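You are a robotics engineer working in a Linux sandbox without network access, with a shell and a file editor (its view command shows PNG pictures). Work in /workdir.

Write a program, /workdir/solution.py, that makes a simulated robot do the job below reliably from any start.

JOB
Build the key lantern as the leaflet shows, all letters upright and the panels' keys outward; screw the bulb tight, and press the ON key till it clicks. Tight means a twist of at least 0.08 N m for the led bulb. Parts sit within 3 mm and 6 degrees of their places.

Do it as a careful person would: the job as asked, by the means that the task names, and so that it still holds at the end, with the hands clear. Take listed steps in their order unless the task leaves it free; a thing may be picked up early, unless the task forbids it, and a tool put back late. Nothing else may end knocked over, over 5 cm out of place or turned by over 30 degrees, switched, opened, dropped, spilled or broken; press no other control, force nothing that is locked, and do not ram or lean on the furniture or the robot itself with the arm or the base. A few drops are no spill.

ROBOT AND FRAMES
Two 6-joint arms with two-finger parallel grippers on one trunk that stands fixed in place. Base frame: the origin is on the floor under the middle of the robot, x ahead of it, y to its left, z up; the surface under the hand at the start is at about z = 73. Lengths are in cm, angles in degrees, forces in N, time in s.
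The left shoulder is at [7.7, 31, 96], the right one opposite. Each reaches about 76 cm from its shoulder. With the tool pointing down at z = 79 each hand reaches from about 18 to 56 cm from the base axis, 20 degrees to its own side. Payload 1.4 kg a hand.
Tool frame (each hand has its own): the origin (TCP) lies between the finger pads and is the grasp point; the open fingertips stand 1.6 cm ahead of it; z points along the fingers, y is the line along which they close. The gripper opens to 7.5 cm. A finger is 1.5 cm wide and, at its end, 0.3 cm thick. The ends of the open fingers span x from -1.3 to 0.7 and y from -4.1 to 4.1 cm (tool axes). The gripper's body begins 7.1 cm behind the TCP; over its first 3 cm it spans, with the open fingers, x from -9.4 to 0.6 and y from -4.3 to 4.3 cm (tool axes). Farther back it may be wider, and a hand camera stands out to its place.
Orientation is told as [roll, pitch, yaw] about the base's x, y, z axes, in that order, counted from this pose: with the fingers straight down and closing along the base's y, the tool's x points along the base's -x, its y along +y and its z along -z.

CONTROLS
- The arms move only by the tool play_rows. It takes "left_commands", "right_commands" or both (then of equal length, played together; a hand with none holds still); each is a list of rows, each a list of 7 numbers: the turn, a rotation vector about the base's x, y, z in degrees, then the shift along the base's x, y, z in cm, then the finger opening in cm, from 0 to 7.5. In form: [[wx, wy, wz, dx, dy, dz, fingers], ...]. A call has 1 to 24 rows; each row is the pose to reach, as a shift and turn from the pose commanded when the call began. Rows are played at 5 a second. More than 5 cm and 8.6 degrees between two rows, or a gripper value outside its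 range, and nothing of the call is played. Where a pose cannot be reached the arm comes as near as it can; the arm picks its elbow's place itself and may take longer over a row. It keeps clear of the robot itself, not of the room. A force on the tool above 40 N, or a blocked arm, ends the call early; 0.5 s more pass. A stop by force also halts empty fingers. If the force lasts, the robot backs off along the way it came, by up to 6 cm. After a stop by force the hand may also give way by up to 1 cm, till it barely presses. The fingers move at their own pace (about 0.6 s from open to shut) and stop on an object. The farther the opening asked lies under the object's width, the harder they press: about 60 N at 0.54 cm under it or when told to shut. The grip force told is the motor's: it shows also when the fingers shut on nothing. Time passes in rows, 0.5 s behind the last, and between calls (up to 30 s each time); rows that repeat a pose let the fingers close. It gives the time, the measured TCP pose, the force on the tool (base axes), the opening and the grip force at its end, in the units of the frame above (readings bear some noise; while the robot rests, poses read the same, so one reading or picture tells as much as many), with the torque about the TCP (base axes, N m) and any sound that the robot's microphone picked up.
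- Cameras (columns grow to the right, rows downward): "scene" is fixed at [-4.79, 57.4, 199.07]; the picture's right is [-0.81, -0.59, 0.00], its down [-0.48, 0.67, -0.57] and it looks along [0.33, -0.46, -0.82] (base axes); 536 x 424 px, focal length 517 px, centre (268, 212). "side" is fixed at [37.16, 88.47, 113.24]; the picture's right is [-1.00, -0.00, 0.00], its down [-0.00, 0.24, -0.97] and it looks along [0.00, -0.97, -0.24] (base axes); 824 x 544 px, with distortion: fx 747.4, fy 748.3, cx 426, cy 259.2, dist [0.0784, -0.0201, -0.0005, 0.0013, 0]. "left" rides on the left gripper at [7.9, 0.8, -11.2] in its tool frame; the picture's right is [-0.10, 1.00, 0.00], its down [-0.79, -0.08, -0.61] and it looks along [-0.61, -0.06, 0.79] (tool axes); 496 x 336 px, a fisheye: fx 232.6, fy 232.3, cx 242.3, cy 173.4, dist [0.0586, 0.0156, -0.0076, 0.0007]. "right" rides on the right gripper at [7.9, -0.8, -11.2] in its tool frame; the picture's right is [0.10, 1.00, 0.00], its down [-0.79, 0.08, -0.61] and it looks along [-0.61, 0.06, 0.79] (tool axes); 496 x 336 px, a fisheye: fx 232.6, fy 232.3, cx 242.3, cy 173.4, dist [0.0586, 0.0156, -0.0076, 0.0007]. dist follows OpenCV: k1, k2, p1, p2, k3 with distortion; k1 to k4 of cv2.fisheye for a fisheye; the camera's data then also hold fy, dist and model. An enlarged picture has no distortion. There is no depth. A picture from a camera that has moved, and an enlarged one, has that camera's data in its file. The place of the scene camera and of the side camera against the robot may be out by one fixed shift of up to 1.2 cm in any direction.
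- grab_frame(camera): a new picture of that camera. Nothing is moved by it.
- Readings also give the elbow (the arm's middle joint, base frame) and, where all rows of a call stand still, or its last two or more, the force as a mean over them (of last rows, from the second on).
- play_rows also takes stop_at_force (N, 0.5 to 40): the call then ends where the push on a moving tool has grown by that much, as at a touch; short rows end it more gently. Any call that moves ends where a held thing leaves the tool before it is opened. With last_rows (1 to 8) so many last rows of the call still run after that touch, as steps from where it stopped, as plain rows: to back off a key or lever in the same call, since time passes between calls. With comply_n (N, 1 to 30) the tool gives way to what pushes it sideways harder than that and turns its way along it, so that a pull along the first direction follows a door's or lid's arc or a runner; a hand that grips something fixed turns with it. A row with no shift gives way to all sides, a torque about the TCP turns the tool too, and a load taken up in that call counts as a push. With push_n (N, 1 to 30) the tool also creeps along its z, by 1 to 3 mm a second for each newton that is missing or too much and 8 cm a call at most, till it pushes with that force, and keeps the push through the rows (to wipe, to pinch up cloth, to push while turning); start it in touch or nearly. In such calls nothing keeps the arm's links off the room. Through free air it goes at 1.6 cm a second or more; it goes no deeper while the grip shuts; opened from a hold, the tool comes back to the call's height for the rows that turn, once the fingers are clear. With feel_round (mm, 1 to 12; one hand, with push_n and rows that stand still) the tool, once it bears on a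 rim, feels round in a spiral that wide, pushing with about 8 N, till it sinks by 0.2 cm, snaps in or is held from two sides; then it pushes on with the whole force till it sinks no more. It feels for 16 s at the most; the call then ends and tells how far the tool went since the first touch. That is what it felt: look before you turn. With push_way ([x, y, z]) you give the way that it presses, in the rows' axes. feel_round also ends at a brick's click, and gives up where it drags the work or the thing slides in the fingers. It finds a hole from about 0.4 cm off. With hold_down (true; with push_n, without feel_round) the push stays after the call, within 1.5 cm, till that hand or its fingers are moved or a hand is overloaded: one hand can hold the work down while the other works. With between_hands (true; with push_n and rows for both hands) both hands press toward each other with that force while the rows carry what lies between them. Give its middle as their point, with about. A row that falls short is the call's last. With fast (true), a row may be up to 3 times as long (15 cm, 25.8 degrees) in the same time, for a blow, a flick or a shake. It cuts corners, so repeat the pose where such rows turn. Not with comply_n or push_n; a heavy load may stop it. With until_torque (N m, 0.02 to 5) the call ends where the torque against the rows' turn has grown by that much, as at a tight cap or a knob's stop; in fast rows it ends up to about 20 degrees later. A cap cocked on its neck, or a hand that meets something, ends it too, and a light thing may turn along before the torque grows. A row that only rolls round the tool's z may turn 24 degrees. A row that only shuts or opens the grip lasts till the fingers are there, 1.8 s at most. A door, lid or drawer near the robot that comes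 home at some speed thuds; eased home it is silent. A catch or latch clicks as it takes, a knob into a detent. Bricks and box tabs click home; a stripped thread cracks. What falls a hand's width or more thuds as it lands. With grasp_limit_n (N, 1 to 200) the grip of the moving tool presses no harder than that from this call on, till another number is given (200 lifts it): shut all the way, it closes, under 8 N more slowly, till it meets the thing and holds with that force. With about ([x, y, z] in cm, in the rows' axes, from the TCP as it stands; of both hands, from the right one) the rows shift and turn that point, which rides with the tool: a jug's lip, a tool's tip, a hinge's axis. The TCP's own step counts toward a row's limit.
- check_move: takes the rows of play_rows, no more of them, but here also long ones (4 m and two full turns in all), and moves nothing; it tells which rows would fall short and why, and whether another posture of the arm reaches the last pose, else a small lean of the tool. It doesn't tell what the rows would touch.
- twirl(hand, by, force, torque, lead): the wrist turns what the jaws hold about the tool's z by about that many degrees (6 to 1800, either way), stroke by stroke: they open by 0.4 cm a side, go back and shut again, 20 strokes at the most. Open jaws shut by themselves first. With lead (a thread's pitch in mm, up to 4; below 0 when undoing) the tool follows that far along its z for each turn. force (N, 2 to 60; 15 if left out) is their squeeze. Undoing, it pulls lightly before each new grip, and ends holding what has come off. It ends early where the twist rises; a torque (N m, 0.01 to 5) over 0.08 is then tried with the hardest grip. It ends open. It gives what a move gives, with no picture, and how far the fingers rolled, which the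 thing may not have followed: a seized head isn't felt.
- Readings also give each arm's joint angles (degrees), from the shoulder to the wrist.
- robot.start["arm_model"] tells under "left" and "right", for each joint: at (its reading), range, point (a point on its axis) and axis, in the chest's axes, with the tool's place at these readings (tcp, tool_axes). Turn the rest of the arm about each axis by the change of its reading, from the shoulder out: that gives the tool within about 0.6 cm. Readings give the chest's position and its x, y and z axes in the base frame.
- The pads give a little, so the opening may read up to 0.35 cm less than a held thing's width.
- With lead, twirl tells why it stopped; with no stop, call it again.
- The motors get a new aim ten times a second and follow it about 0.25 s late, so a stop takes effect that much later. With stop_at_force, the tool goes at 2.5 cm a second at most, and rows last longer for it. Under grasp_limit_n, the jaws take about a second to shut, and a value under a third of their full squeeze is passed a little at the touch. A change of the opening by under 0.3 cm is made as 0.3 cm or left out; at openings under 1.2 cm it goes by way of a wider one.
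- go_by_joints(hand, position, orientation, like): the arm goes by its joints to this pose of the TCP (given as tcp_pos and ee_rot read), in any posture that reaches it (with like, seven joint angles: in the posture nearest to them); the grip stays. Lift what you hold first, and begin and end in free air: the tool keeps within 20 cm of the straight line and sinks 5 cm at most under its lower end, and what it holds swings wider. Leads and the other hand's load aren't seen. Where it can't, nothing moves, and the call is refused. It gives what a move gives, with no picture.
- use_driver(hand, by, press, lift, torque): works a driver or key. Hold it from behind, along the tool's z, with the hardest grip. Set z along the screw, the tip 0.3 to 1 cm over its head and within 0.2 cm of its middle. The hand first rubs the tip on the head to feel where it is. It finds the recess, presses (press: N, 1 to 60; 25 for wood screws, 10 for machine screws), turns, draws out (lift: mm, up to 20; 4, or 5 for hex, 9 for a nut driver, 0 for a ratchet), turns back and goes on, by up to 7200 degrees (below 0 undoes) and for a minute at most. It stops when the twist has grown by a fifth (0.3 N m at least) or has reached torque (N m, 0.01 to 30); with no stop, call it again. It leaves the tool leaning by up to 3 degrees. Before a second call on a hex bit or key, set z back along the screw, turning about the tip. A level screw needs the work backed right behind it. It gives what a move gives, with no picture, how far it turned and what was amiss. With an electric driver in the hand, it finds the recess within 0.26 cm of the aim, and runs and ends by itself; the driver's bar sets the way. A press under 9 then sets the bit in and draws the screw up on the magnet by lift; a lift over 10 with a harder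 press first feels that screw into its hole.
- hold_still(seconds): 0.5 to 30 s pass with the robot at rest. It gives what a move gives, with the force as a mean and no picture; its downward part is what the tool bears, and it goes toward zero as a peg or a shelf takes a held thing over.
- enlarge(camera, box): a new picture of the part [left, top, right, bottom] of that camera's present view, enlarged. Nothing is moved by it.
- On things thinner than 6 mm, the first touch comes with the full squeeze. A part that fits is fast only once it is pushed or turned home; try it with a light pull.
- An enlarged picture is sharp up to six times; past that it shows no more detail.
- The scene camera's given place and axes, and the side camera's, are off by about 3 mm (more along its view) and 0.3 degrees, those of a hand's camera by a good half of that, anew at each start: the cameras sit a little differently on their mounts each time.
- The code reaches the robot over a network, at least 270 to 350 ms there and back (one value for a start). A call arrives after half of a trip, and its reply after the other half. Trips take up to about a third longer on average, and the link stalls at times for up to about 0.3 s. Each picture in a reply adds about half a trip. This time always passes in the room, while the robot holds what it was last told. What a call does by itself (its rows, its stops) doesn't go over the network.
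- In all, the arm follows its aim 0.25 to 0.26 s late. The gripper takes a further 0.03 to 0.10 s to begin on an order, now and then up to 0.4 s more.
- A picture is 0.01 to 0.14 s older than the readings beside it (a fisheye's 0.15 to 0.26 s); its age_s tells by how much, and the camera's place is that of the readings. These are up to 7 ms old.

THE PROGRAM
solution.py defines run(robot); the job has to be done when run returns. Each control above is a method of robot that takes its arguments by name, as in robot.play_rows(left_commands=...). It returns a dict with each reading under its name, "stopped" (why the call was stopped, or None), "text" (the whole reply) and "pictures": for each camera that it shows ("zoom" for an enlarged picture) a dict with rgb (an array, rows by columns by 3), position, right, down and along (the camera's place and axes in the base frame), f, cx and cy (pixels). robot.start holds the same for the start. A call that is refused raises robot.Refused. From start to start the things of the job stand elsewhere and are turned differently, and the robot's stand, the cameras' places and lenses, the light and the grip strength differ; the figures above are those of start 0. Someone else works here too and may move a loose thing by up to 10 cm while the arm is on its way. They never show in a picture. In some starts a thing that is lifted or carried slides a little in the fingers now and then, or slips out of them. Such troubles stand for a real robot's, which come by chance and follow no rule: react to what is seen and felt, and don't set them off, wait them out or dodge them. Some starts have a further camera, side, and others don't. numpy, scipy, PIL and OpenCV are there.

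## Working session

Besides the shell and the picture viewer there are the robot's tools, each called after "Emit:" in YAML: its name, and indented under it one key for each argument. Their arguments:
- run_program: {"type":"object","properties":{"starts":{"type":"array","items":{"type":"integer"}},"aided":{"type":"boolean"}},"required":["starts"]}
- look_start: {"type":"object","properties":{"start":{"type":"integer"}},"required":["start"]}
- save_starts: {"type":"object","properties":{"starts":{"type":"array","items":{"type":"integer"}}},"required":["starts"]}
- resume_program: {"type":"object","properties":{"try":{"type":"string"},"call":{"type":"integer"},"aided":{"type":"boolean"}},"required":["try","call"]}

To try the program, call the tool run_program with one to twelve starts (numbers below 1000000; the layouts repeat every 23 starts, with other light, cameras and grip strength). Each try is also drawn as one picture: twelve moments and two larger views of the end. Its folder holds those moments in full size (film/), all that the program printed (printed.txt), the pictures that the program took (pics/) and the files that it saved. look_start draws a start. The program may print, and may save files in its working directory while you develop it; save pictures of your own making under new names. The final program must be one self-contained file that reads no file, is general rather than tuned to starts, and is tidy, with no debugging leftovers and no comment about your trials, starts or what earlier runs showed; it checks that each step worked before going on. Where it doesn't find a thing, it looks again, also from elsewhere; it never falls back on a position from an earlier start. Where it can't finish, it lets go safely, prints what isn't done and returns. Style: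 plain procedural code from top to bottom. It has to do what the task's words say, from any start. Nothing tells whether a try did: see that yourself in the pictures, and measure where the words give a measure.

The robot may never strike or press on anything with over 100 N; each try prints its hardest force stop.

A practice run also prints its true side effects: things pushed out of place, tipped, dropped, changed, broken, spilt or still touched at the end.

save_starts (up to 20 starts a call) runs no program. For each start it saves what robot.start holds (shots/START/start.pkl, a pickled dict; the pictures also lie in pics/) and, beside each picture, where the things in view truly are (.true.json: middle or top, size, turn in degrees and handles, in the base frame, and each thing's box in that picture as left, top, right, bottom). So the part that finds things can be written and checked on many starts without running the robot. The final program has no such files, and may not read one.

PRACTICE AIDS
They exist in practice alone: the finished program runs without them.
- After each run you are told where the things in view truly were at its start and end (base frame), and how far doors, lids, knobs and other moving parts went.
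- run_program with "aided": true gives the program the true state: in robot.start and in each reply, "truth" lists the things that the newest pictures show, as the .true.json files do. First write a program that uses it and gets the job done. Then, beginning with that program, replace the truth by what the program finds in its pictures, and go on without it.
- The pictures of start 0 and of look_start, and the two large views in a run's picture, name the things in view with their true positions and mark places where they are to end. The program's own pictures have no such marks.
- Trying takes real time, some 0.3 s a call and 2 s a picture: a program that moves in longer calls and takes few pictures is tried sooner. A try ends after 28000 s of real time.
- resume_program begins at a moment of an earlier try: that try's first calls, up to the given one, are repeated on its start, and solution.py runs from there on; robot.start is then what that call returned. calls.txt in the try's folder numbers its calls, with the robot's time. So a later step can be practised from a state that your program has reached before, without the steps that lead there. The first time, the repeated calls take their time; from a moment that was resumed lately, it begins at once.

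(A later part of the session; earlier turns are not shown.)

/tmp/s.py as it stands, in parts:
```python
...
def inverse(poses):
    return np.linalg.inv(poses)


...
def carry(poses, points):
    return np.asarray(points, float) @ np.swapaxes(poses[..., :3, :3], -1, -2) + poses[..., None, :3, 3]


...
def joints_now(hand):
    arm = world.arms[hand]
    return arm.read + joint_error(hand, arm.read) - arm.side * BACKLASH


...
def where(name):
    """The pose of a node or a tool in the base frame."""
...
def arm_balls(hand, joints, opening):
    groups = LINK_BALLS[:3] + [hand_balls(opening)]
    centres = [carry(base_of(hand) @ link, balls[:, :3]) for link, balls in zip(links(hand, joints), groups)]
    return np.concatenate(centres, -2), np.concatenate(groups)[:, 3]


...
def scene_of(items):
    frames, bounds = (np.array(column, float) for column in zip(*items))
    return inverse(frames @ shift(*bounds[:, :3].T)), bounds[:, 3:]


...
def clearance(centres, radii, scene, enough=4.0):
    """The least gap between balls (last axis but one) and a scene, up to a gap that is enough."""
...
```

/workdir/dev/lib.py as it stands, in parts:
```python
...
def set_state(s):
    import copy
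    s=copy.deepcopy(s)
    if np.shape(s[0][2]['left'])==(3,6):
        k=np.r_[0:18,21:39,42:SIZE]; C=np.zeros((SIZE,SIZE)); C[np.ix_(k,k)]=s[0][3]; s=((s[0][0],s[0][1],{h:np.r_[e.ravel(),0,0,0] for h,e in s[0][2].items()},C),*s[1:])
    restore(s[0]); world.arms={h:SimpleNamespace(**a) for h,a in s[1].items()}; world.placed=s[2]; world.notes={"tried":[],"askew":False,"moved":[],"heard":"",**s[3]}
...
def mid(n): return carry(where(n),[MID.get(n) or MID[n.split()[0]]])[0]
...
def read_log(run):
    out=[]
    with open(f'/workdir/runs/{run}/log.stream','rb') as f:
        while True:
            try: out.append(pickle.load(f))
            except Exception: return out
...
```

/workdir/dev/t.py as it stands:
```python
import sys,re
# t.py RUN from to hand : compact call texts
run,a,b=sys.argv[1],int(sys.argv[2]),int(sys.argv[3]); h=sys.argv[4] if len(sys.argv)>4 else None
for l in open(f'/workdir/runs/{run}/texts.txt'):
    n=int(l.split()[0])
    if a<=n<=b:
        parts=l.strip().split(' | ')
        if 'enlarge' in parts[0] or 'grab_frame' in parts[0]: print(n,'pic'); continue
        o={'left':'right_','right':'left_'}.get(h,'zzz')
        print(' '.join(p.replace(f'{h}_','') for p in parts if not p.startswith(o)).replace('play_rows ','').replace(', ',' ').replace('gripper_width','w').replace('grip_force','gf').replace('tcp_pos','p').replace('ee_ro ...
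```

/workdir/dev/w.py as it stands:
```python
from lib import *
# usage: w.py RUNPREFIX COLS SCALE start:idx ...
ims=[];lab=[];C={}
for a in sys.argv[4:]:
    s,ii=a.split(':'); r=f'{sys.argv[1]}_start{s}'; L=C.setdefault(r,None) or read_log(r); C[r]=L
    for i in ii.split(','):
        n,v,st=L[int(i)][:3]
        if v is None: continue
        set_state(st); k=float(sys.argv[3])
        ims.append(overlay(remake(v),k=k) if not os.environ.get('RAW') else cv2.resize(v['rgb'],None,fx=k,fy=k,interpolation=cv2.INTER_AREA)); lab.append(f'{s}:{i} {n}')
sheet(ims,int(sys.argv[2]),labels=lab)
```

```bash
cd /workdir/dev; python3 w.py 043 6 0.52 410:50,52,58,59,63,65,75,76,77,82,87,89,90,93,98,99,100,104,108,112,116,117,122,124; cat > z.py <<'E'
from lib import *
L=read_log('043_start410')
for i in (50,52,58,59,63,65,75,76,77,82,89,90,93,98,99,100,104,108,112,116,117,122,124):
    e=L[i]; set_state(e[2]); t=[(x['centre'],x['yaw'],x['tilt']) for x in (e[5] or []) if 'keycap' in x['name']]
    print(i,e[0],mid('keycap'),'z',where('keycap')[:3,2],'y',where('keycap')[:3,1],t)
E
python3 z.py
```

```text
50 refit keycap [ 58.41 -55.18  74.53] z [0.04 0.01 1.  ] y [-0.33 -0.94  0.02] [([57.7, -55.3, 74.6], 161.0, 0)]
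52 refit keycap [ 58.41 -55.19  74.53] z [0.04 0.01 1.  ] y [-0.33 -0.94  0.02] [([57.9, -55.6, 74.6], 164.0, 31)]
58 identify keycap [ 57.19 -58.41  74.04] z [-0.    0.01  1.  ] y [ 0.4   0.92 -0.01] [([56.4, -58.6, 73.7], 156.0, 180)]
59 identify keycap [ 57.13 -58.36  73.49] z [ 0.03  0.07 -1.  ] y [ 0.92 -0.39 -0.  ] [([56.4, -58.6, 73.7], 156.0, 180)]
63 refit keycap [ 57.11 -58.41  73.7 ] z [ 0.03  0.05 -1.  ] y [ 0.92 -0.4   0.  ] [([56.4, -58.6, 73.7], 156.0, 180)]
65 refit keycap [ 57.17 -58.47  73.66] z [ 0.    0.02 -1.  ] y [ 0.92 -0.4  -0.  ] [([56.4, -58.6, 73.7], 156.0, 180)]
75 identify keycap [ 37.01 -47.28  74.57] z [ 0.43  0.9  -0.07] y [-0.05 -0.05 -1.  ] [([36.4, -47.2, 74.8], 64.0, 93)]
76 identify keycap [ 36.86 -47.09  74.46] z [ 0.42  0.91 -0.06] y [ 0.91 -0.42 -0.02] [([36.4, -47.2, 74.8], 64.0, 93)]
77 identify keycap [ 37.15 -47.35  74.71] z [ 0.43  0.9  -0.05] y [ 0.9  -0.43 -0.01] [([36.4, -47.2, 74.8], 64.0, 93)]
82 refit keycap [ 37.15 -47.35  74.68] z [ 0.43  0.9  -0.06] y [ 0.9  -0.43 -0.01] [([42.4, -42.9, 74.8], 60.0, 93)]
89 identify keycap [ 42.91 -42.85  74.62] z [ 0.49  0.87 -0.06] y [0.03 0.06 1.  ] [([42.4, -42.9, 74.8], 60.0, 93)]
90 identify keycap [ 42.77 -43.59  73.97] z [ 0.45  0.8  -0.39] y [-0.88  0.48 -0.03] [([42.4, -42.9, 74.8], 60.0, 93)]
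93 refit keycap [ 42.9  -43.08  74.96] z [ 0.52  0.85 -0.06] y [-0.86  0.51 -0.03] [([42.4, -42.9, 74.8], 60.0, 93)]
98 identify keycap [ 42.99 -42.91  74.58] z [ 0.5   0.87 -0.06] y [-0.04 -0.05 -1.  ] [([42.4, -42.9, 74.8], 60.0, 93)]
99 identify keycap [ 42.91 -42.92  74.62] z [ 0.48  0.87 -0.06] y [ 0.87 -0.49 -0.  ] [([42.4, -42.9, 74.8], 60.0, 93)]
100 identify keycap [ 42.9  -42.99  74.61] z [ 0.5   0.86 -0.05] y [-0.86  0.5   0.01] [([42.4, -42.9, 74.8], 60.0, 93)]
104 refit keycap [ 42.92 -42.97  74.68] z [ 0.5   0.87 -0.06] y [-0.87  0.5   0.01] [([42.4, -42.9, 74.8], 60.0, 93)]
108 identify keycap [ 42.97 -42.95  74.64] z [ 0.5   0.86 -0.06] y [-0.87  0.5   0.01] [([42.4, -42.9, 74.8], 60.0, 93)]
112 refit keycap [ 42.96 -42.97  74.7 ] z [ 0.5   0.87 -0.06] y [-0.87  0.5   0.01] [([42.4, -42.9, 74.8], 60.0, 93)]
116 identify keycap [ 42.98 -42.94  74.56] z [ 0.5   0.86 -0.08] y [-0.06 -0.06 -1.  ] [([42.4, -42.9, 74.8], 60.0, 93)]
117 identify keycap [ 42.85 -42.95  74.72] z [ 0.49  0.87 -0.05] y [ 0.87 -0.49 -0.  ] [([42.4, -42.9, 74.8], 60.0, 93)]
122 refit keycap [ 42.92 -42.99  74.67] z [ 0.49  0.87 -0.05] y [ 0.87 -0.49 -0.  ] [([42.4, -42.9, 74.8], 60.0, 93)]
124 refit keycap [ 42.9  -42.98  74.67] z [ 0.49  0.87 -0.06] y [ 0.87 -0.49 -0.  ] [([42.4, -42.9, 74.8], 60.0, 93)]
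```

View /workdir/m.png

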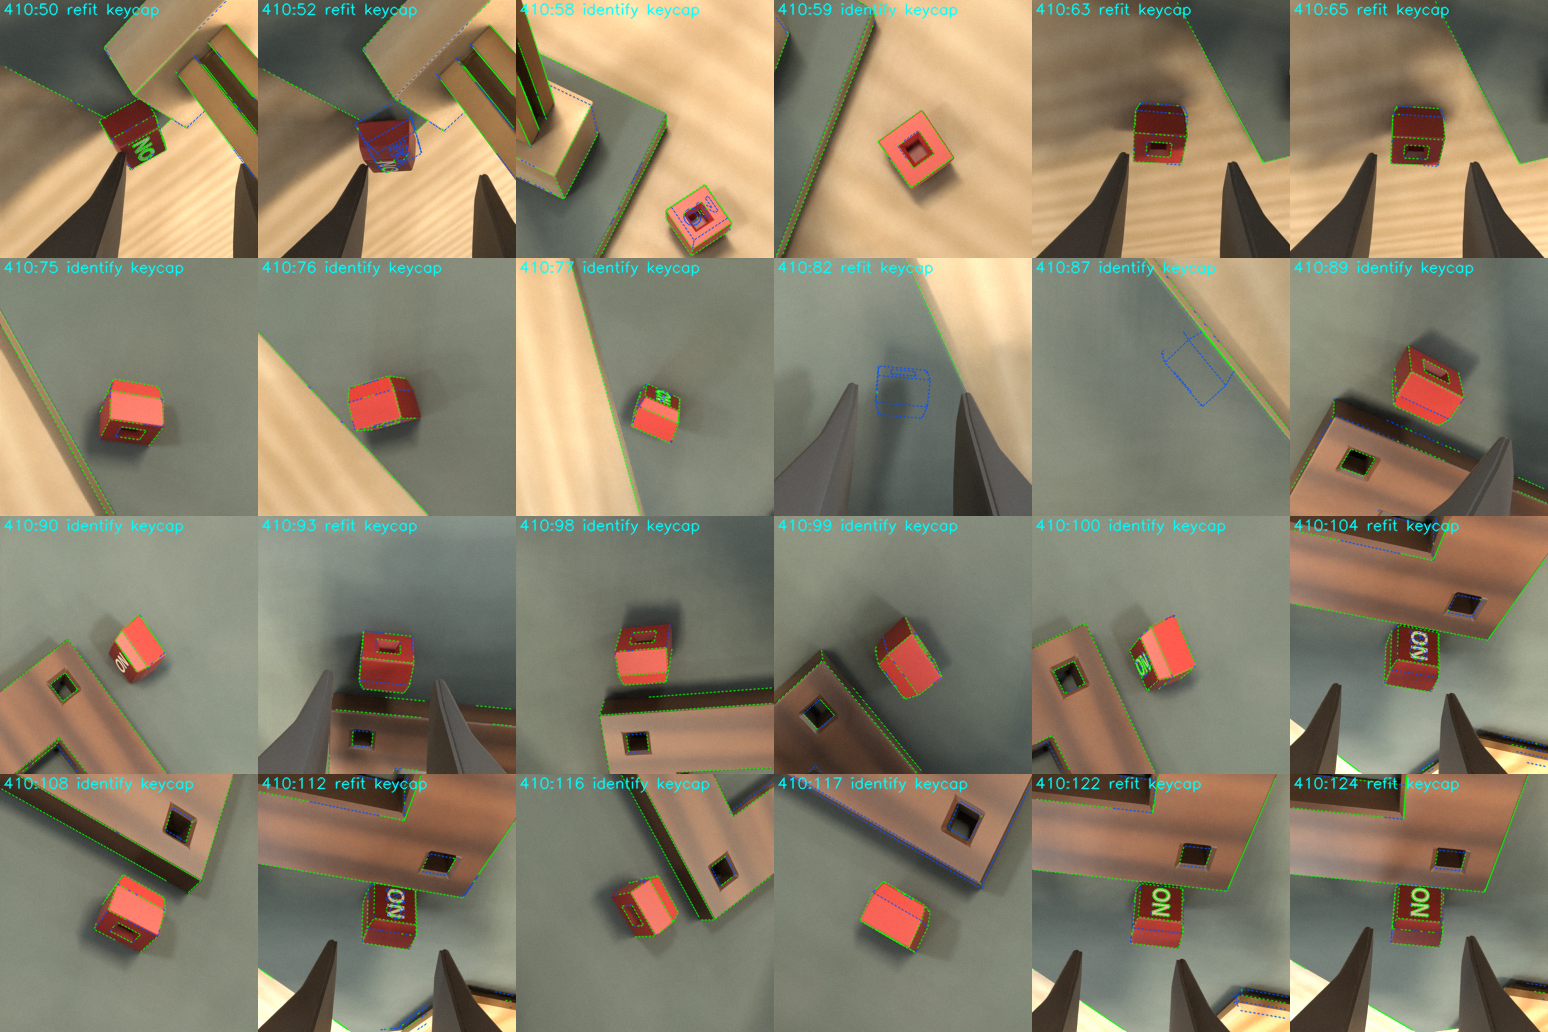

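```bash
cd /workdir/dev; cat > z.py <<'E'
from lib import *
L=read_log('043_start405')
for i in range(46,84):
    e=L[i]; set_state(e[2]); h='right'
    c,r=arm_balls(h,joints_now(h),world.arms[h].width)
    out=[]
    for n in ['post board']+POSTS:
        sc=scene_of([(where(n),b) for b in SHAPES[n]['bounds']])
        d=clearance(c[:,None],r[:,None],sc); k=d.argmin(); out.append((round(float(d[k]),2),n,carry(inverse(where(h)),[c[k]])[0].round(1).tolist()))
    t=[(x['centre'][:2],x['yaw']) for x in (e[5] or []) if 'post board' in x['name']]
    print(i,e[0],np.round(e[3],2) if isinstance(e[3],list) else e[3],min(out) if min(out)[0]<3 else '',t)
E
python3 z.py | cut -c1-170;  RAW=1 python3 w.py 043 3 1 405:49,58,59,61
```

```text
46 DONE plinth None  [([44.8, -29.0], -90.0)]
47 plan keycap ('right', 297, 91, 20)  [([44.8, -29.0], -90.0)]
48 crowded None [0.19 4.   1.02]  [([44.8, -29.0], -90.0)]
49 round post board [  0.47   0.32 -24.47] (0.93, 'post 2', [4.0, -0.0, -12.3]) [([44.8, -29.0], -90.0)]
50 TROUBLE keycap the post board has been moved (0.93, 'post 2', [4.0, -0.0, -12.3]) [([44.8, -29.0], -90.0)]
51 crowded None [0.08 0.59 3.84] (0.93, 'post 2', [4.0, -0.0, -12.3]) [([44.8, -29.0], -90.0)]
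52 identify post board [  0.81 167.43   0.  ]  [([43.8, -28.9], -87.0)]
53 identify plinth [ 0.82 65.31  0.  ]  [([43.8, -28.9], -87.0)]
54 identify keycap [0.84 7.75 1.  ] (2.88, 'post 3', [-0.3, 3.9, 1.4]) [([43.8, -28.9], -87.0)]
55 plan keycap ('right', 158, 64, 11) (2.91, 'post 3', [-0.3, 3.9, 1.4]) [([43.8, -28.9], -87.0)]
56 crowded None [0.16 2.91 0.82] (2.91, 'post 3', [-0.3, 3.9, 1.4]) [([43.8, -28.9], -87.0)]
57 round post board [ 0.43  0.75 43.33] (0.62, 'post 2', [-3.2, -3.1, -6.6]) [([43.8, -28.9], -87.0)]
58 refit keycap [0.75 4.   5.35 5.49 5.31] (0.47, 'post 2', [-3.2, -3.1, -6.6]) [([43.8, -28.9], -87.0)]
59 letters keycap [ 0.02 90.07] (0.47, 'post 2', [-3.2, -3.1, -6.6]) [([43.8, -28.9], -87.0)]
60 refit keycap [0.74 1.   6.1  5.37 4.85] (0.76, 'post 2', [-3.2, -3.1, -6.6]) [([43.8, -28.9], -87.0)]
61 letters keycap [ 0.02 90.03] (0.77, 'post 2', [-3.2, -3.1, -6.6]) [([43.8, -28.9], -87.0)]
62 closed keycap [ 1.3  -0.1  -0.02 -0.2  -0.13 -0.07  0.02] (0.92, 'post 1', [-0.7, -3.1, -6.6]) [([43.8, -28.9], -87.0)]
63 refit keycap [0.65 1.   2.4  1.95 1.53] (0.58, 'post 1', [-0.7, -3.1, -6.6]) [([43.8, -28.9], -87.0)]
64 onward keycap inf (0.56, 'post 2', [-3.2, -3.1, -6.6]) [([43.8, -28.9], -87.0)]
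65 stopover keycap [ 41.86 -20.32  74.66  93.03] (0.56, 'post 2', [-3.2, -3.1, -6.6]) [([43.8, -28.9], -87.0)]
66 crowded None [0.08 0.56 2.1 ] (0.56, 'post 2', [-3.2, -3.1, -6.6]) [([43.8, -28.9], -87.0)]
67 round post board [ 0.53  0.76 60.6 ] (2.8, 'post board', [-0.3, -0.8, 1.4]) [([43.8, -28.9], -87.0)]
68 round frame [ 0.66  0.7  19.01] (2.8, 'post board', [-0.3, -0.8, 1.4]) [([43.8, -28.9], -87.0)]
69 refit keycap [0.68 1.   2.83 2.23 1.89] (2.82, 'post board', [-0.3, 0.8, 1.4]) [([43.8, -28.9], -87.0)]
70 identify keycap [0.75 5.61 1.  ]  [([43.8, -28.9], -87.0)]
71 identify keycap [0.78 6.8  1.  ]  [([43.8, -28.9], -87.0)]
72 left keycap [  2.9  -13.28  -1.26  60.42 -86.63 -82.4 ]  [([43.8, -28.9], -87.0)]
73 plan keycap ('right', 120, 28, 29)  [([43.8, -28.9], -87.0)]
74 round post board [ 0.53  0.8  38.92] (2.64, 'post board', [0.5, 1.8, 1.4]) [([43.8, -28.9], -87.0)]
75 round frame [0.84 0.52 6.99] (2.64, 'post board', [0.5, 1.8, 1.4]) [([43.8, -28.9], -87.0)]
76 refit keycap [ 0.84  1.   10.27  9.56  8.93] (2.53, 'post board', [0.5, 1.8, 1.4]) [([43.8, -28.9], -87.0)]
77 letters keycap [3.96 0.43] (2.53, 'post board', [0.5, 1.8, 1.4]) [([43.8, -28.9], -87.0)]
78 refit keycap [ 0.85  1.   10.61  9.58  8.89] (2.02, 'post board', [0.5, -1.8, 1.4]) [([43.8, -28.9], -87.0)]
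79 letters keycap [4.19 0.31] (2.02, 'post board', [0.5, -1.8, 1.4]) [([43.8, -28.9], -87.0)]
80 closed keycap [ 1.73 -0.05  0.22  0.02 -0.49 -0.26 -0.07] (0.41, 'post board', [0.5, -1.0, 1.4]) [([43.8, -28.9], -87.0)]
81 refit keycap [0.85 1.   7.18 6.11 5.78] (2.87, 'post board', [0.5, -1.0, 1.4]) [([43.8, -28.9], -87.0)]
82 onward keycap inf (2.94, 'post board', [0.5, -1.0, 1.4]) [([43.8, -28.9], -87.0)]
83 stopover keycap [ 42.41 -37.19  74.24  98.98] (2.94, 'post board', [0.5, -1.0, 1.4]) [([43.8, -28.9], -87.0)]
```

```bash
cd /workdir/dev; cat > z.py <<'E'
from lib import *
for r,i in (('043_start405',49),('040_start313',45)):
    L=read_log(r); set_state(L[i][2]); T=inverse(where('right'))
    for n in POSTS: print(r,n,carry(T@where(n),[(0,0,12.3),(0,0,11.2),(0,0,6)]).round(1).tolist())
    print(joints_now('right'))
E
python3 z.py; python3 t.py 043_start405 90 96 right | cut -c1-170; ls ../runs/043_start405/ ../runs/043_start405/film ../start0/pics; python3 - <<'E'
from PIL import Image
import glob
ims=[Image.open(f) for f in ['/workdir/start0/pics/000_side.png','/workdir/shots/3/pics/000_side.png']] if glob.glob('/workdir/shots/3/pics/000_side.png') else []
print(glob.glob('/workdir/shots/3/pics/*'))
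E
```

```text
043_start405 post 1 [[1.7, 2.9, -11.9], [2.0, 2.7, -10.9], [3.4, 1.6, -6.0]]
043_start405 post 2 [[2.1, -2.6, -13.1], [2.4, -2.8, -12.1], [3.8, -3.9, -7.2]]
043_start405 post 3 [[2.5, -7.9, -14.5], [2.8, -8.1, -13.5], [4.2, -9.2, -8.6]]
043_start405 post 4 [[2.9, -13.4, -15.9], [3.2, -13.6, -14.8], [4.6, -14.7, -9.9]]
[ 6.35 76.75 30.54 57.43 77.89  1.88]
040_start313 post 1 [[1.4, 2.3, -11.7], [1.8, 2.2, -10.6], [3.3, 1.8, -5.7]]
040_start313 post 2 [[2.8, -3.1, -12.6], [3.1, -3.1, -11.5], [4.7, -3.6, -6.6]]
040_start313 post 3 [[4.2, -8.4, -13.5], [4.6, -8.5, -12.5], [6.1, -9.0, -7.5]]
040_start313 post 4 [[5.6, -13.8, -14.4], [5.9, -13.9, -13.4], [7.5, -14.3, -8.4]]
[ 8.38 75.38 31.4  56.86 83.02 -6.43]
90 {} [15] t: 191.0 p: [33.43 -9.78 95.1] r: [6.8 6.2 -24.6] force: [-2.4 -0.5 -1.2] mean force: [-2.32 -1.33 -0.87] torque: [-0.05 0.02 0.01] w: 7.49 gf: 0.0 right joint
91 pic
92 {} [13] t: 201.1 p: [38.86 -14.57 101.28] r: [24.3 -26.5 -13.2] force: [-1.0 -0.1 -1.2] torque: [0.01 0.09 0.0] w: 7.49 gf: 0.0 right joints allow a turn about the too
93 {} [17] t: 205.4 p: [58.49 -20.78 76.53] r: [11.4 -11.1 5.3] force: [3.5 0.5 0.0] mean force: [-1.41 -0.11 0.14] torque: [0.03 0.0 0.03] w: 3.5 gf: 0.0 right joints al
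94 pic
95 {} [15] t: 211.7 p: [47.33 -34.08 94.95] r: [7.9 -18.0 2.2] force: [-4.0 0.7 -1.6] torque: [0.01 -0.04 -0.03] w: 3.5 gf: 0.1 right joints allow a turn about the tool's
96 {} [16] t: 215.8 p: [40.92 -36.89 97.7] r: [11.7 -3.7 3.7] force: [-3.3 0.4 -1.5] mean force: [-3.11 0.62 -1.53] torque: [0.03 -0.01 -0.02] w: 7.49 gf: 0.1 right joint
../runs/043_start405/:
calls.txt
film
film.png
log.stream
log.txt
pics
printed.txt
solution.py
texts.txt

../runs/043_start405/film:
00_0s.png
01_49s.png
02_136s.png
03_212s.png
04_346s.png
05_541s.png
06_829s.png
07_1025s.png
08_1263s.png
09_1559s.png
10_2131s.png
11_2390s.png

../start0/pics:
000_left.json
000_left.png
000_right.json
000_right.png
000_scene.json
000_scene.png
000_side.json
000_side.png
['/workdir/shots/3/pics/000_scene.png', '/workdir/shots/3/pics/000_left.json', '/workdir/shots/3/pics/000_left.png', '/workdir/shots/3/pics/000_side.true.json', '/workdir/shots/3/pics/000_scene.json', '/workdir/shots/3/pics/000_scene.true.json', '/workdir/shots/3/pics/000_right.true.json', '/workdir/shots/3/pics/000_right.png', '/workdir/shots/3/pics/000_left.true.json', '/workdir/shots/3/pics/000_side.json', '/workdir/shots/3/pics/000_right.json', '/workdir/shots/3/pics/000_side.png']
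```

```bash
cd /workdir; python3 - <<'E'
from PIL import Image
a=Image.open('start0/pics/000_side.png'); b=Image.open('start0/pics/000_scene.png'); print(a.size,b.size)
f=Image.open('runs/043_start405/film/03_212s.png'); print(f.size)
W=Image.new('RGB',(1500,900)); W.paste(a.crop((430,0,824,450)).resize((788,900),Image.LANCZOS),(0,0)); W.paste(f.resize((700,int(700*f.size[1]/f.size[0]))),(790,0)); W.save('m.png')
E
```

```text
(824, 544) (536, 424)
(640, 400)
```

View /workdir/m.png

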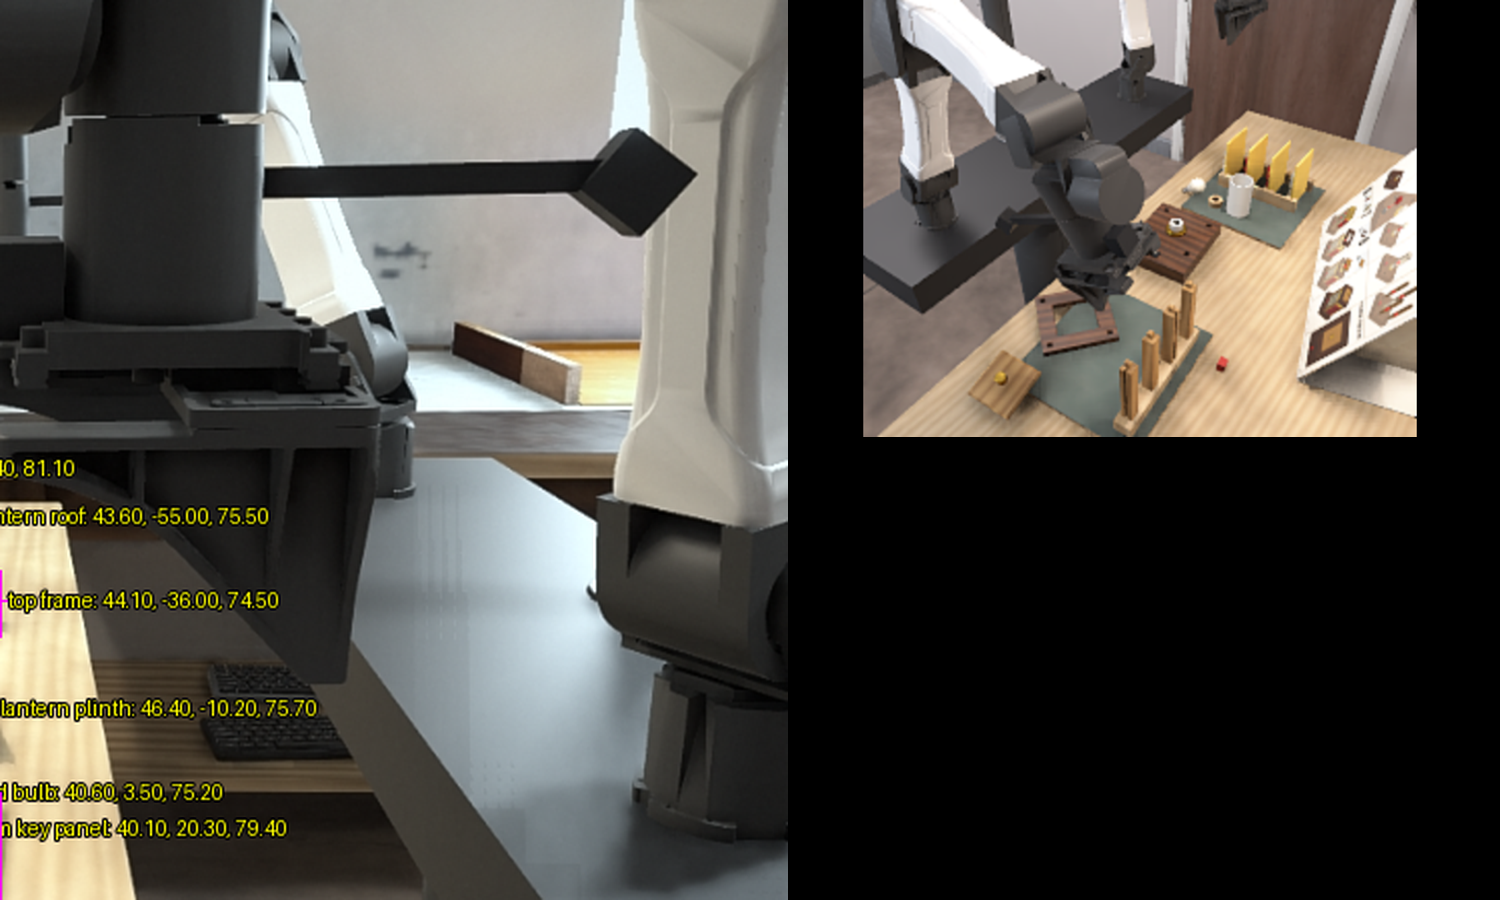

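```bash
cd /workdir; wc -l src/*; cat src/70_finding.py
```

```text
    97 src/10_geometry.py
   217 src/20_shapes.py
    77 src/30_kinematics.py
   134 src/40_belief.py
   334 src/50_motion.py
   272 src/60_vision.py
   388 src/70_finding.py
   348 src/80_planning.py
   445 src/90_skills.py
   138 src/95_job.py
  2450 total

# ---------------------------------------------------------------- finding things

# Mean and spread of log(red / green), log(blue / green) and log(green), each less that of the table.
COLOURS = {"table": ((0, 0, -0.05), (0.045, 0.04, 0.22)), "walnut": ((0.16, 0.03, -0.62), (0.075, 0.055, 0.25)),
           "white": ((-0.11, 0.2, 0.08), (0.06, 0.06, 0.2)), "green": ((-0.16, 0.14, -0.5), (0.07, 0.045, 0.25)),
           "yellow": ((0.03, -0.44, -0.1), (0.07, 0.12, 0.2)), "beech": ((0.13, -0.18, -0.3), (0.055, 0.07, 0.3)),
           "brass": ((0.24, -0.7, -0.6), (0.12, 0.28, 0.35)), "red": ((0.8, 0.11, -1.0), (0.22, 0.1, 0.45)),
           "gray": ((-0.11, 0.27, -1.2), (0.08, 0.06, 0.5))}
BRIGHT_TABLE = np.array([5.44, 5.3, 5.06])
AREA = np.array([(20, -68), (70, 58)])
STATIONS = np.array([(23, -30, 4), (22, 10, 4), (43, 12, 12), (46, -32, 14)])  # reach, bearing and pitch of the tool
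HEADINGS = turn(z=np.arange(0, 360, 30))

# The turns after which a thing looks nearly the same.
LIKENESSES = {"plinth": shift(y=-1.6) @ QUARTERS @ shift(y=1.6), "keycap": QUARTERS,
              "panel": products(shift(z=5.5), turn(y=[0, 180]), shift(z=-5.5), QUARTERS[::2]),
              "post": products(shift(z=5.6), turn(x=[0, 180]), shift(z=-5.6), QUARTERS)}


def ground(points, skip=None):
    """The height of the table, board or plinth under some points."""
    heights = np.full(points.shape[:-1], TABLE)
    for name in SUPPORTS:
        if known(name) and name != skip:
            top = SHAPES[name]["bounds"][0]
            inside = (np.abs(carry(inverse(where(name)), points) - top[:3])[..., :2] < top[3:5]).all(-1)
            heights[inside] = where(name)[2, 3]
    return heights


def sampled(view, image, points):
    """An image's values where points of the base frame show; its border stands for all that is out of view."""
    at = project(view, carry(inverse(where(CAMERAS[view["hand"]])), points))
    x, y = np.moveaxis(np.clip(at, 0, np.array(image.shape[1::-1]) - 1).astype(int), -1, 0)
    return image[y, x]


def tones_of(logs):
    return np.stack([logs[..., 0] - logs[..., 1], logs[..., 2] - logs[..., 1], logs[..., 1]], -1)


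def colour_odds(view):
    """For each colour, how likely each pixel is to have it. The table, even overexposed, is the reference."""
    logs, brightest = np.log(np.pad(view["rgb"][1:-1, 1:-1], ((1, 1), (1, 1), (0, 0))).astype(np.float32) + 8), np.log(260)
    table = sampled(view, logs, np.c_[random.uniform((32, -65), (68, 55), (4000, 2)), np.full(4000, TABLE)])
    table = table[(table[:, 1] > 4.4) & (table[:, 2] < table[:, 1] - 0.08)]
    table = np.median(table[table[:, 1] >= np.median(table[:, 1]) - 0.2], 0) if len(table) else BRIGHT_TABLE
    table = np.where(table < brightest, table, np.maximum(table, table[2] + (0.38, 0.24, 0)))
    world.arms[view["hand"]].table, odds, tones = table, {}, tones_of(logs)
    for colour, ((red, blue, green), spread) in COLOURS.items():
        mean = tones_of(np.minimum(table + green + (red, 0, blue), brightest))
        odds[colour] = np.exp(-0.5 * (((tones - mean) / spread) ** 2).sum(-1))
    total = sum(odds.values()) + 0.01
    return {colour: (item / total).astype(np.float32) for colour, item in odds.items()}


def colour_maps(view):
    """The colours' odds, less what belongs to known things. Others may lie on the flat ones, and a panel on any."""
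    if "colours" not in view:
        view["colours"] = colour_odds(view)
    maps = {colour: item.copy() for colour, item in view["colours"].items()}
    for name in things():
        for index, bounds in enumerate(SHAPES[name]["bounds"]):
            points = carry(in_camera(view, name), skin([bounds + (0, 0, 0, 0.15, 0.15, 0.15, 0)]))
            if (points[:, 2] > 1).any():
                outline = cv2.convexHull(project(view, points[points[:, 2] > 1]).astype(np.int32))
                flat = name == "frame" or name in SUPPORTS and index == 0
                for colour in {SHAPES[name]["spots"][0][0]} | (set() if flat else set(maps) - {"yellow"}):
                    cv2.fillConvexPoly(maps[colour], outline, 0)
    return maps


def colour_scores(view, maps, name, poses):
    """How well a thing's colours fit a picture at each pose."""
    return sum(weight * sampled(view, maps[colour], carry(poses, points)).mean(1) for colour, weight, points in SHAPES[name]["spots"])


def tumbled(view, maps, name, pose):
    """Tilts, turns and lifts a rough pose at random until the colours of a thing that may lie anyhow fit best."""
    points, best = SHAPES[name]["spots"][0][2], pose[None]
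    middle, angles = shift(*points.mean(0)), (20, 20, 20) if name in PANELS else (5, 5, 0)
    ray = unit(where(CAMERAS[view["hand"]])[:3, 3] - (pose @ middle)[:3, 3])
    for step in np.geomspace(1, 0.1, 9):
        turns, moves, nearer = np.split(random.normal(size=(250, 7)) * step * (*angles, 1, 1, 1, 3), (3, 6), 1)
        poses = shift(*(moves + nearer * ray).T) @ best[random.integers(len(best), size=250)]
        poses = np.r_[best, poses @ middle @ turn(*turns.T) @ inverse(middle)]
        heights = carry(poses, points)[..., 2] - TABLE
        unlikely = heights.max(1) / (20 * angles[0]) + 0.3 * np.maximum(0.2 - heights.min(1), 0)
        best = poses[np.argsort(unlikely - colour_scores(view, maps, name, poses))[:8]]
    return best[0]


def guesses(view, name):
    """The two places where a thing's colours fit a wide picture best, each as likely resting poses."""
    maps, rests = colour_maps(view), np.array(RESTS[name][0])
    colour, _, points = SHAPES[name]["spots"][0]
    middle, size = points.mean(0), norm(points - points.mean(0), axis=1).max()

    def poses_of(trials):
        poses = turn(z=trials[:, 2]) @ rests[trials[:, 3].astype(int)]
        poses[:, :2, 3] += trials[:, :2] - carry(poses, [middle])[:, 0, :2]
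        poses[:, 2, 3] += TABLE if name in STANDING else ground(trials[:, :3])
        return poses

    def scores_of(trials):
        return colour_scores(view, maps, name, poses_of(trials))

    def refined(best, freedom):
        for step in (1.0, 0.5, 0.25):
            near = best + random.normal(size=(100, 4)) * step * (0.5 + size / 12, 0.5 + size / 12, freedom, 0)
            near = np.r_[[best], near]
            best = near[scores_of(near).argmax()]
        return best

    facing = name in STANDING and name != "plinth"
    low, high = ((64, -35), (90, 25)) if name == "leaflet" else AREA
    trials = np.c_[random.uniform(low, high, (40000, 2)), random.uniform(-1, 1, 40000) * (45 if facing else 180) - 90,
                   random.integers(len(rests), size=40000)]
    trials = trials[norm(trials[:, :2] - where(CAMERAS[view["hand"]])[:2, 3], axis=1) < 33 + size]
    probes = points[random.integers(len(points), size=(len(trials), 2))]
    trials = trials[sampled(view, maps[colour], carry(poses_of(trials), probes)).min(1) > 0.4][:4000]
    places = []
    while len(trials) and len(places) < 2:
        starts = trials[np.argsort(-scores_of(trials))[:4]]
        best = max((refined(start, 5 + 50 / size) for start in starts), key=lambda trial: scores_of(trial[None])[0])
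        if name in RACKED:
            poses = np.array([tumbled(view, maps, name, pose) for pose in poses_of(np.r_[starts, [best] * 4])])
        else:
            others = [(*best[:2], best[2] + yaw, rest) for rest in range(len(rests)) for yaw in range(0, 360, 30)]
            others = np.array([best] + [refined(np.array(other), 0) for other in others if size < 6])
            poses = poses_of(others[np.argsort(0.06 * others[:, 3] - scores_of(others))])
        scores = colour_scores(view, maps, name, poses)
        if scores.max() < 0.5:
            break
        places.append(poses[scores > 0.7 * scores.max()])
        trials = trials[norm(trials[:, :2] - best[:2], axis=1) > size + 2]
    return places


def recognise(view, name, poses, angle, length, parent=None):
    """Tries poses for a thing on a picture and keeps the best. Returns its quality, evidence and lead in evidence."""
    saved, results = snapshot(), []
    for pose in poses:
        restore(saved)
        assume(name, parent, inverse(where(parent)) @ pose, angle, length, where(parent) if parent in HANDS else None)
        results.append((*match(view, [name] + children(name)), snapshot()))
    results.sort(key=lambda result: -result[1])
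    quality, evidence, best = results[0]
    restore(best)
    return quality, evidence, evidence - max([0] + [result[1] for result in results[1:]])


def tones_at(view, points):
    return tones_of(np.log(sampled(view, view["rgb"], points) + 8.0) - world.arms[view["hand"]].table)


def rightly_coloured(view, name):
    """Whether enough of what shows of the keycap is red, or of a white thing bright and whiter than the table."""
    colour, _, points = SHAPES[name]["spots"][0]
    points = carry(where(name), points)
    tones = tones_at(view, points[in_sight(view["hand"], points, skip=[name])])
    if colour == "red":
        return np.sum(tones[:, 0] > 0.25) >= 0.4 * len(tones)
    white, table = (norm(((tones - COLOURS[key][0]) / COLOURS[key][1])[:, :2], axis=1) for key in ("white", "table"))
    return np.sum((white < table) & (tones[:, 2] > -0.4)) > len(tones) / 2


def pale_globe(view):
    """Whether the bulb shows pale all over where it is believed to be. The socket's brass collar has the same outline."""
    centre = where("bulb")[:3, 3]
    axes = np.linalg.svd([where(CAMERAS[view["hand"]])[:3, 3] - centre])[2]
    points = centre + np.concatenate([circle(radius, 0, count=12) for radius in (0.5, 1, 1.4)]) @ axes[[1, 2, 0]]
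    red, blue, _ = tones_at(view, points[in_sight(view["hand"], points, skip=["bulb", "plinth"])]).T
    return np.sum((red > 0.1) | (blue < -0.2)) < 6


def read_letters(view):
    """Turns the keycap's believed pose by quarters, where its letters fit clearly better so."""
    saved, pose = snapshot(), where("keycap")
    lead = recognise(view, "keycap", pose @ QUARTERS, 2, 0.1, world.parents["keycap"])[2]
    report("letters", "keycap", view, [lead, norm(turn_of(inverse(pose) @ where("keycap")))])
    if lead < 1.2 or norm(turn_of(inverse(pose) @ where("keycap"))) < 45:
        restore(saved)


def identify(view, name, poses):
    """Fits the best of some rough poses, and then the best of its likenesses. Returns the quality, or 0 for no fit."""
    saved, tilt = snapshot(), RESTS[name][1]
    angle, length = ((tilt, tilt, 5), (2, 2, 0.05)) if name in STANDING else ((tilt, tilt, 11), (0.7, 0.7, 0.5))
    recognise(view, name, poses, angle, length)
    poses = where(name) @ LIKENESSES.get(kind(name), [np.eye(4)])
    restore(saved)
    quality, evidence, _ = recognise(view, name, poses, np.minimum(angle, 5), length)
    report("identify", name, view, [quality, evidence, float(rightly_coloured(view, name))])
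    needed = min(1.5 * size_of(name), 25) + 9 * len(children(name)) * (name != "plinth")
    if quality < 0.58 or evidence < needed or name in ("keycap", "bulb", "tube") and not rightly_coloured(view, name):
        restore(saved)
        return 0.0
    return quality


def lay_down(name):
    """Tells the filter that a loose thing's lowest points lie on what is under them."""
    points = carry(where(name), np.unique(np.reshape(SHAPES[name]["lines"], (-1, 3)), axis=0))
    points = np.r_[points, np.reshape([where(name)[:3, 3] - (0, 0, radius) for radius in SHAPES[name]["balls"]], (-1, 3))]
    heights = ground(points)
    spaces = points[:, 2] - heights
    low = np.flatnonzero((spaces < spaces.min() + 0.15) & (np.ptp(ground(points[:, None] + square(0.6, 0)), axis=1) == 0))
    under = [board for board in SUPPORTS if np.allclose(heights[low], where(board)[2, 3])] or [None]
    if -2 < spaces.min() < 0.7 and len(low):
        moves = sensitivity(name) - sensitivity(under[0])
        rows = moves[5] + np.outer(points[low, 1], moves[0]) - np.outer(points[low, 0], moves[1])
        observe(rows, -spaces[low], np.full(len(low), 0.025 * np.sqrt(len(low))))


def search(wide, name):
    """Looks for a thing in a wide picture, and checks each likely place on an enlarged one."""
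    for poses in guesses(wide, name):
        assume(name, None, poses[0], 1, 1)
        view = wide if name == "leaflet" else photograph(wide["hand"], middle_of(name), size_of(name) + 2)
        forget(name)
        if identify(view, name, poses[0] @ LIKENESSES[name] if name == "plinth" else poses):
            return True
    return False


def park(hand):
    goal = station(hand, 24, 50, 12, 100)
    if np.abs(joints_now(hand) - goal).max() > 8:
        travel(hand, goal)


def fill_racks():
    """The posts and panels stand in the racks of boards that are yet to be found."""
    for board in SUPPORTS[1:]:
        assume(board, None, shift(), 0, 0)
    for name, x, yaw in zip(POSTS, (-8.4, -2.8, 2.8, 8.4), (180, 90, 180, 270)):
        assume(name, "post board", shift(x, 8.73, 2.05) @ turn(z=yaw), 0.7, 0.1)
    for name, y in zip(PANELS, PANEL_ROWS):
        assume(name, "panel board", shift(-5, y) @ turn(x=2), 1.0, 0.12)
    for board in SUPPORTS[1:]:
        forget(board)


def review(view, skip=None):
    """Fits every standing or lying thing that a picture shows, and returns the names of those that fit."""
    return [name for name in things() if world.parents[name] is None and name not in ("leaflet", skip)
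            and confirm(view, [name] + [child for child in children(name) if child != skip], 0.55)]


def share_shown(view, name):
    """How much of a thing lies in a picture with nothing else in front of it."""
    points = carry(where(name), skin(SHAPES[name]["bounds"]))
    seen = carry(inverse(where(CAMERAS[view["hand"]])), points)
    at = project(view, seen)
    inside = (seen[:, 2] > 3) & (at > 0).all(1) & (at < view["rgb"].shape[1::-1]).all(1)
    return np.mean(inside & in_sight(view["hand"], points, skip=[name] + children(name)))


def look_round(hand, skip):
    """Makes sure that nobody has moved the things that stand or lie near a hand."""
    view = photograph(hand)
    for name in things():
        near = norm((middle_of(name) - where(hand)[:3, 3])[:2]) < 18 + size_of(name)
        if near and world.parents[name] is None and name not in ("leaflet", skip) and share_shown(view, name) > 0.4:
            saved = snapshot()
            quality, evidence = match(view, [name] + children(name))
            restore(saved)
            report("round", name, view, [share_shown(view, name), quality, evidence])
            if quality < 0.35 and np.isfinite(evidence) and world.notes["moved"].count(name) < 2:
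                world.notes["moved"].append(name)
                raise Trouble(f"the {name} has been moved")


def find(names, first="right"):
    """Looks over the table with both hands, from other places each round, until the things are found."""
    for attempt in range(4):
        for hand in sorted(HANDS, key=lambda hand: hand != first):
            for far, bearing, pitch in STATIONS + random.normal(size=STATIONS.shape) * (2, 12, 0) * (attempt > 1):
                if all(map(known, names)):
                    break
                park(OTHER[hand])
                travel(hand, station(hand, far, bearing, pitch), 7.5 * (attempt % 3 < 2))
                view = photograph(hand)
                review(view)
                report("wide", hand, view)
                for name in names:
                    if not known(name) and (name in STANDING or all(map(known, SUPPORTS))):
                        search(view, name)
    missing = [name for name in names if not known(name)]
    if missing:
        raise Trouble("cannot find the " + ", ".join(missing))


def nearer_hand(point):
    return HANDS[int(point[1] < 0)]


def resting(name):
    """The pose believed of a thing, and every way that it could rest there."""
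    poses = products(HEADINGS, np.array(RESTS[name][0]))
    poses[:, :3, 3] += middle_of(name) - carry(poses, carry(inverse(where(name)), [middle_of(name)]))[:, 0]
    return np.r_[[where(name)], poses]


def close_view(name, towards=(0, 0, 1)):
    """Takes a camera to a thing and returns an enlarged picture of it."""
    middle = middle_of(name)
    hand = min(HANDS, key=lambda hand: (hand != nearer_hand(middle)) + 2 * (bool(load_of(hand)) and abs(middle[1]) < 20))
    park(OTHER[hand])
    points = carry(where(name), skin(SHAPES[name]["bounds"]))
    go_and_view(hand, middle, 19 + size_of(name), towards, points + unit(points - middle) * 0.5 + (0, 0, 0.5), [name] + children(name))
    return photograph(hand, middle, size_of(name) + 2.5)


def examine(name):
    """Makes sure on a close picture how a thing lies, and seeks it anew if it is gone."""
    for attempt in range(8):
        if not known(name):
            find([name])
        middle, parent = middle_of(name), world.parents[name]
        view = close_view(name, carry(turn(z=110 * attempt), [(-0.35, -0.25, 1)])[0])
        review(view, name)
        if parent:
            quality = refit(view, name, 1.0, 0.15)
            if quality > 0.55 and norm((middle_of(name) - middle) * (1, 1, 0.2 if parent == "plinth" else 1)) < 0.6:
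                return
        else:
            quality = identify(view, name, resting(name) if size_of(name) < 5.5 else [where(name)])
            if quality > 0.72 - 0.03 * attempt and share_shown(view, name) > 0.6 - 0.06 * attempt:
                if name in RACKED:
                    refit(close_view(name, carry(turn(z=110 * attempt + 130), [(-0.5, -0.4, 1)])[0]), name, 1.5, 0.2)
                if name not in STANDING:
                    lay_down(name)
                return
            if quality:
                continue
        if attempt % 2:
            forget(name)
            if not search(photograph(view["hand"]), name):
                find([name], nearer_hand(middle))
    raise Trouble(f"cannot make out how the {name} lies")


def stripe(view, name, quarter):
    """How surely one face of a post shows the dark stripe of a groove, or below zero that it shows none."""
    face = where(name) @ quarter
    points = carry(face, [(0.9, y, z) for y in (-0.58, 0, 0.58) for z in np.linspace(3, 10.8, 12)])
    left, middle, right = np.log(sampled(view, view["rgb"], points)[:, 1] + 8.0).reshape(3, -1)
    seen = in_sight(view["hand"], points, skip=[name]).reshape(3, -1).all(0)
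    facing = unit(where(CAMERAS[view["hand"]])[:3, 3] - points.mean(0)) @ face[:3, 0]
    return (facing > 0.25) * np.clip((np.minimum(left, right) - middle) / 0.2 - 0.5, -1, 1)[seen].sum()


def rack_view(board, side):
    """A close picture of a board's rack from its front and one side, with all in it fitted."""
    for _ in range(3):
        view = close_view(board, where(board)[:3, :3] @ (side, -0.6, 1))
        if confirm(view, [board] + children(board), 0.55):
            return view
        examine(board)
    raise Trouble(f"cannot make out the rack on the {board}")


def read_posts():
    """Looks which way the posts' grooves face."""
    stripes = np.zeros((4, 4))
    for side in (-0.5, 0.5):
        view = rack_view("post board", side)
        stripes += [[stripe(view, name, quarter) for quarter in QUARTERS] for name in POSTS]
    for name, scores in zip(POSTS, stripes + np.roll(stripes, -1, 1)):
        assume(name, "post board", world.poses[name] @ QUARTERS[np.argmax(scores + (6, 0, 0, 0))], 0.7, 0.1)
    report("posts", None, view, stripes.round().astype(int).tolist())


def read_panels():
    """Looks which way the panels' keys face, and which two panels are red."""
    hand, redness = rack_view("panel board", 0)["hand"], {}
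    for name in PANELS:
        view, saved, pose = photograph(hand, middle_of(name) + (0, 0, 2), 6), snapshot(), where(name)
        lead = recognise(view, name, pose @ QUARTERS[::2], 0.7, 0.1, "panel board")[2]
        if lead < 8:
            restore(saved)
        keys = carry(where(name), [(x, -0.8, z) for x in (-2.9, -1, 1, 2.9) for z in (5.5, 7.5, 8.1)])
        redness[name] = np.average(tones_at(view, keys)[:, 0], weights=0.01 + in_sight(hand, keys, skip=[name]))
        report("rack", name, view, [lead, redness[name], norm(turn_of(inverse(pose) @ where(name)))])
    world.notes["red"] = sorted(PANELS, key=redness.get)[2:]
```

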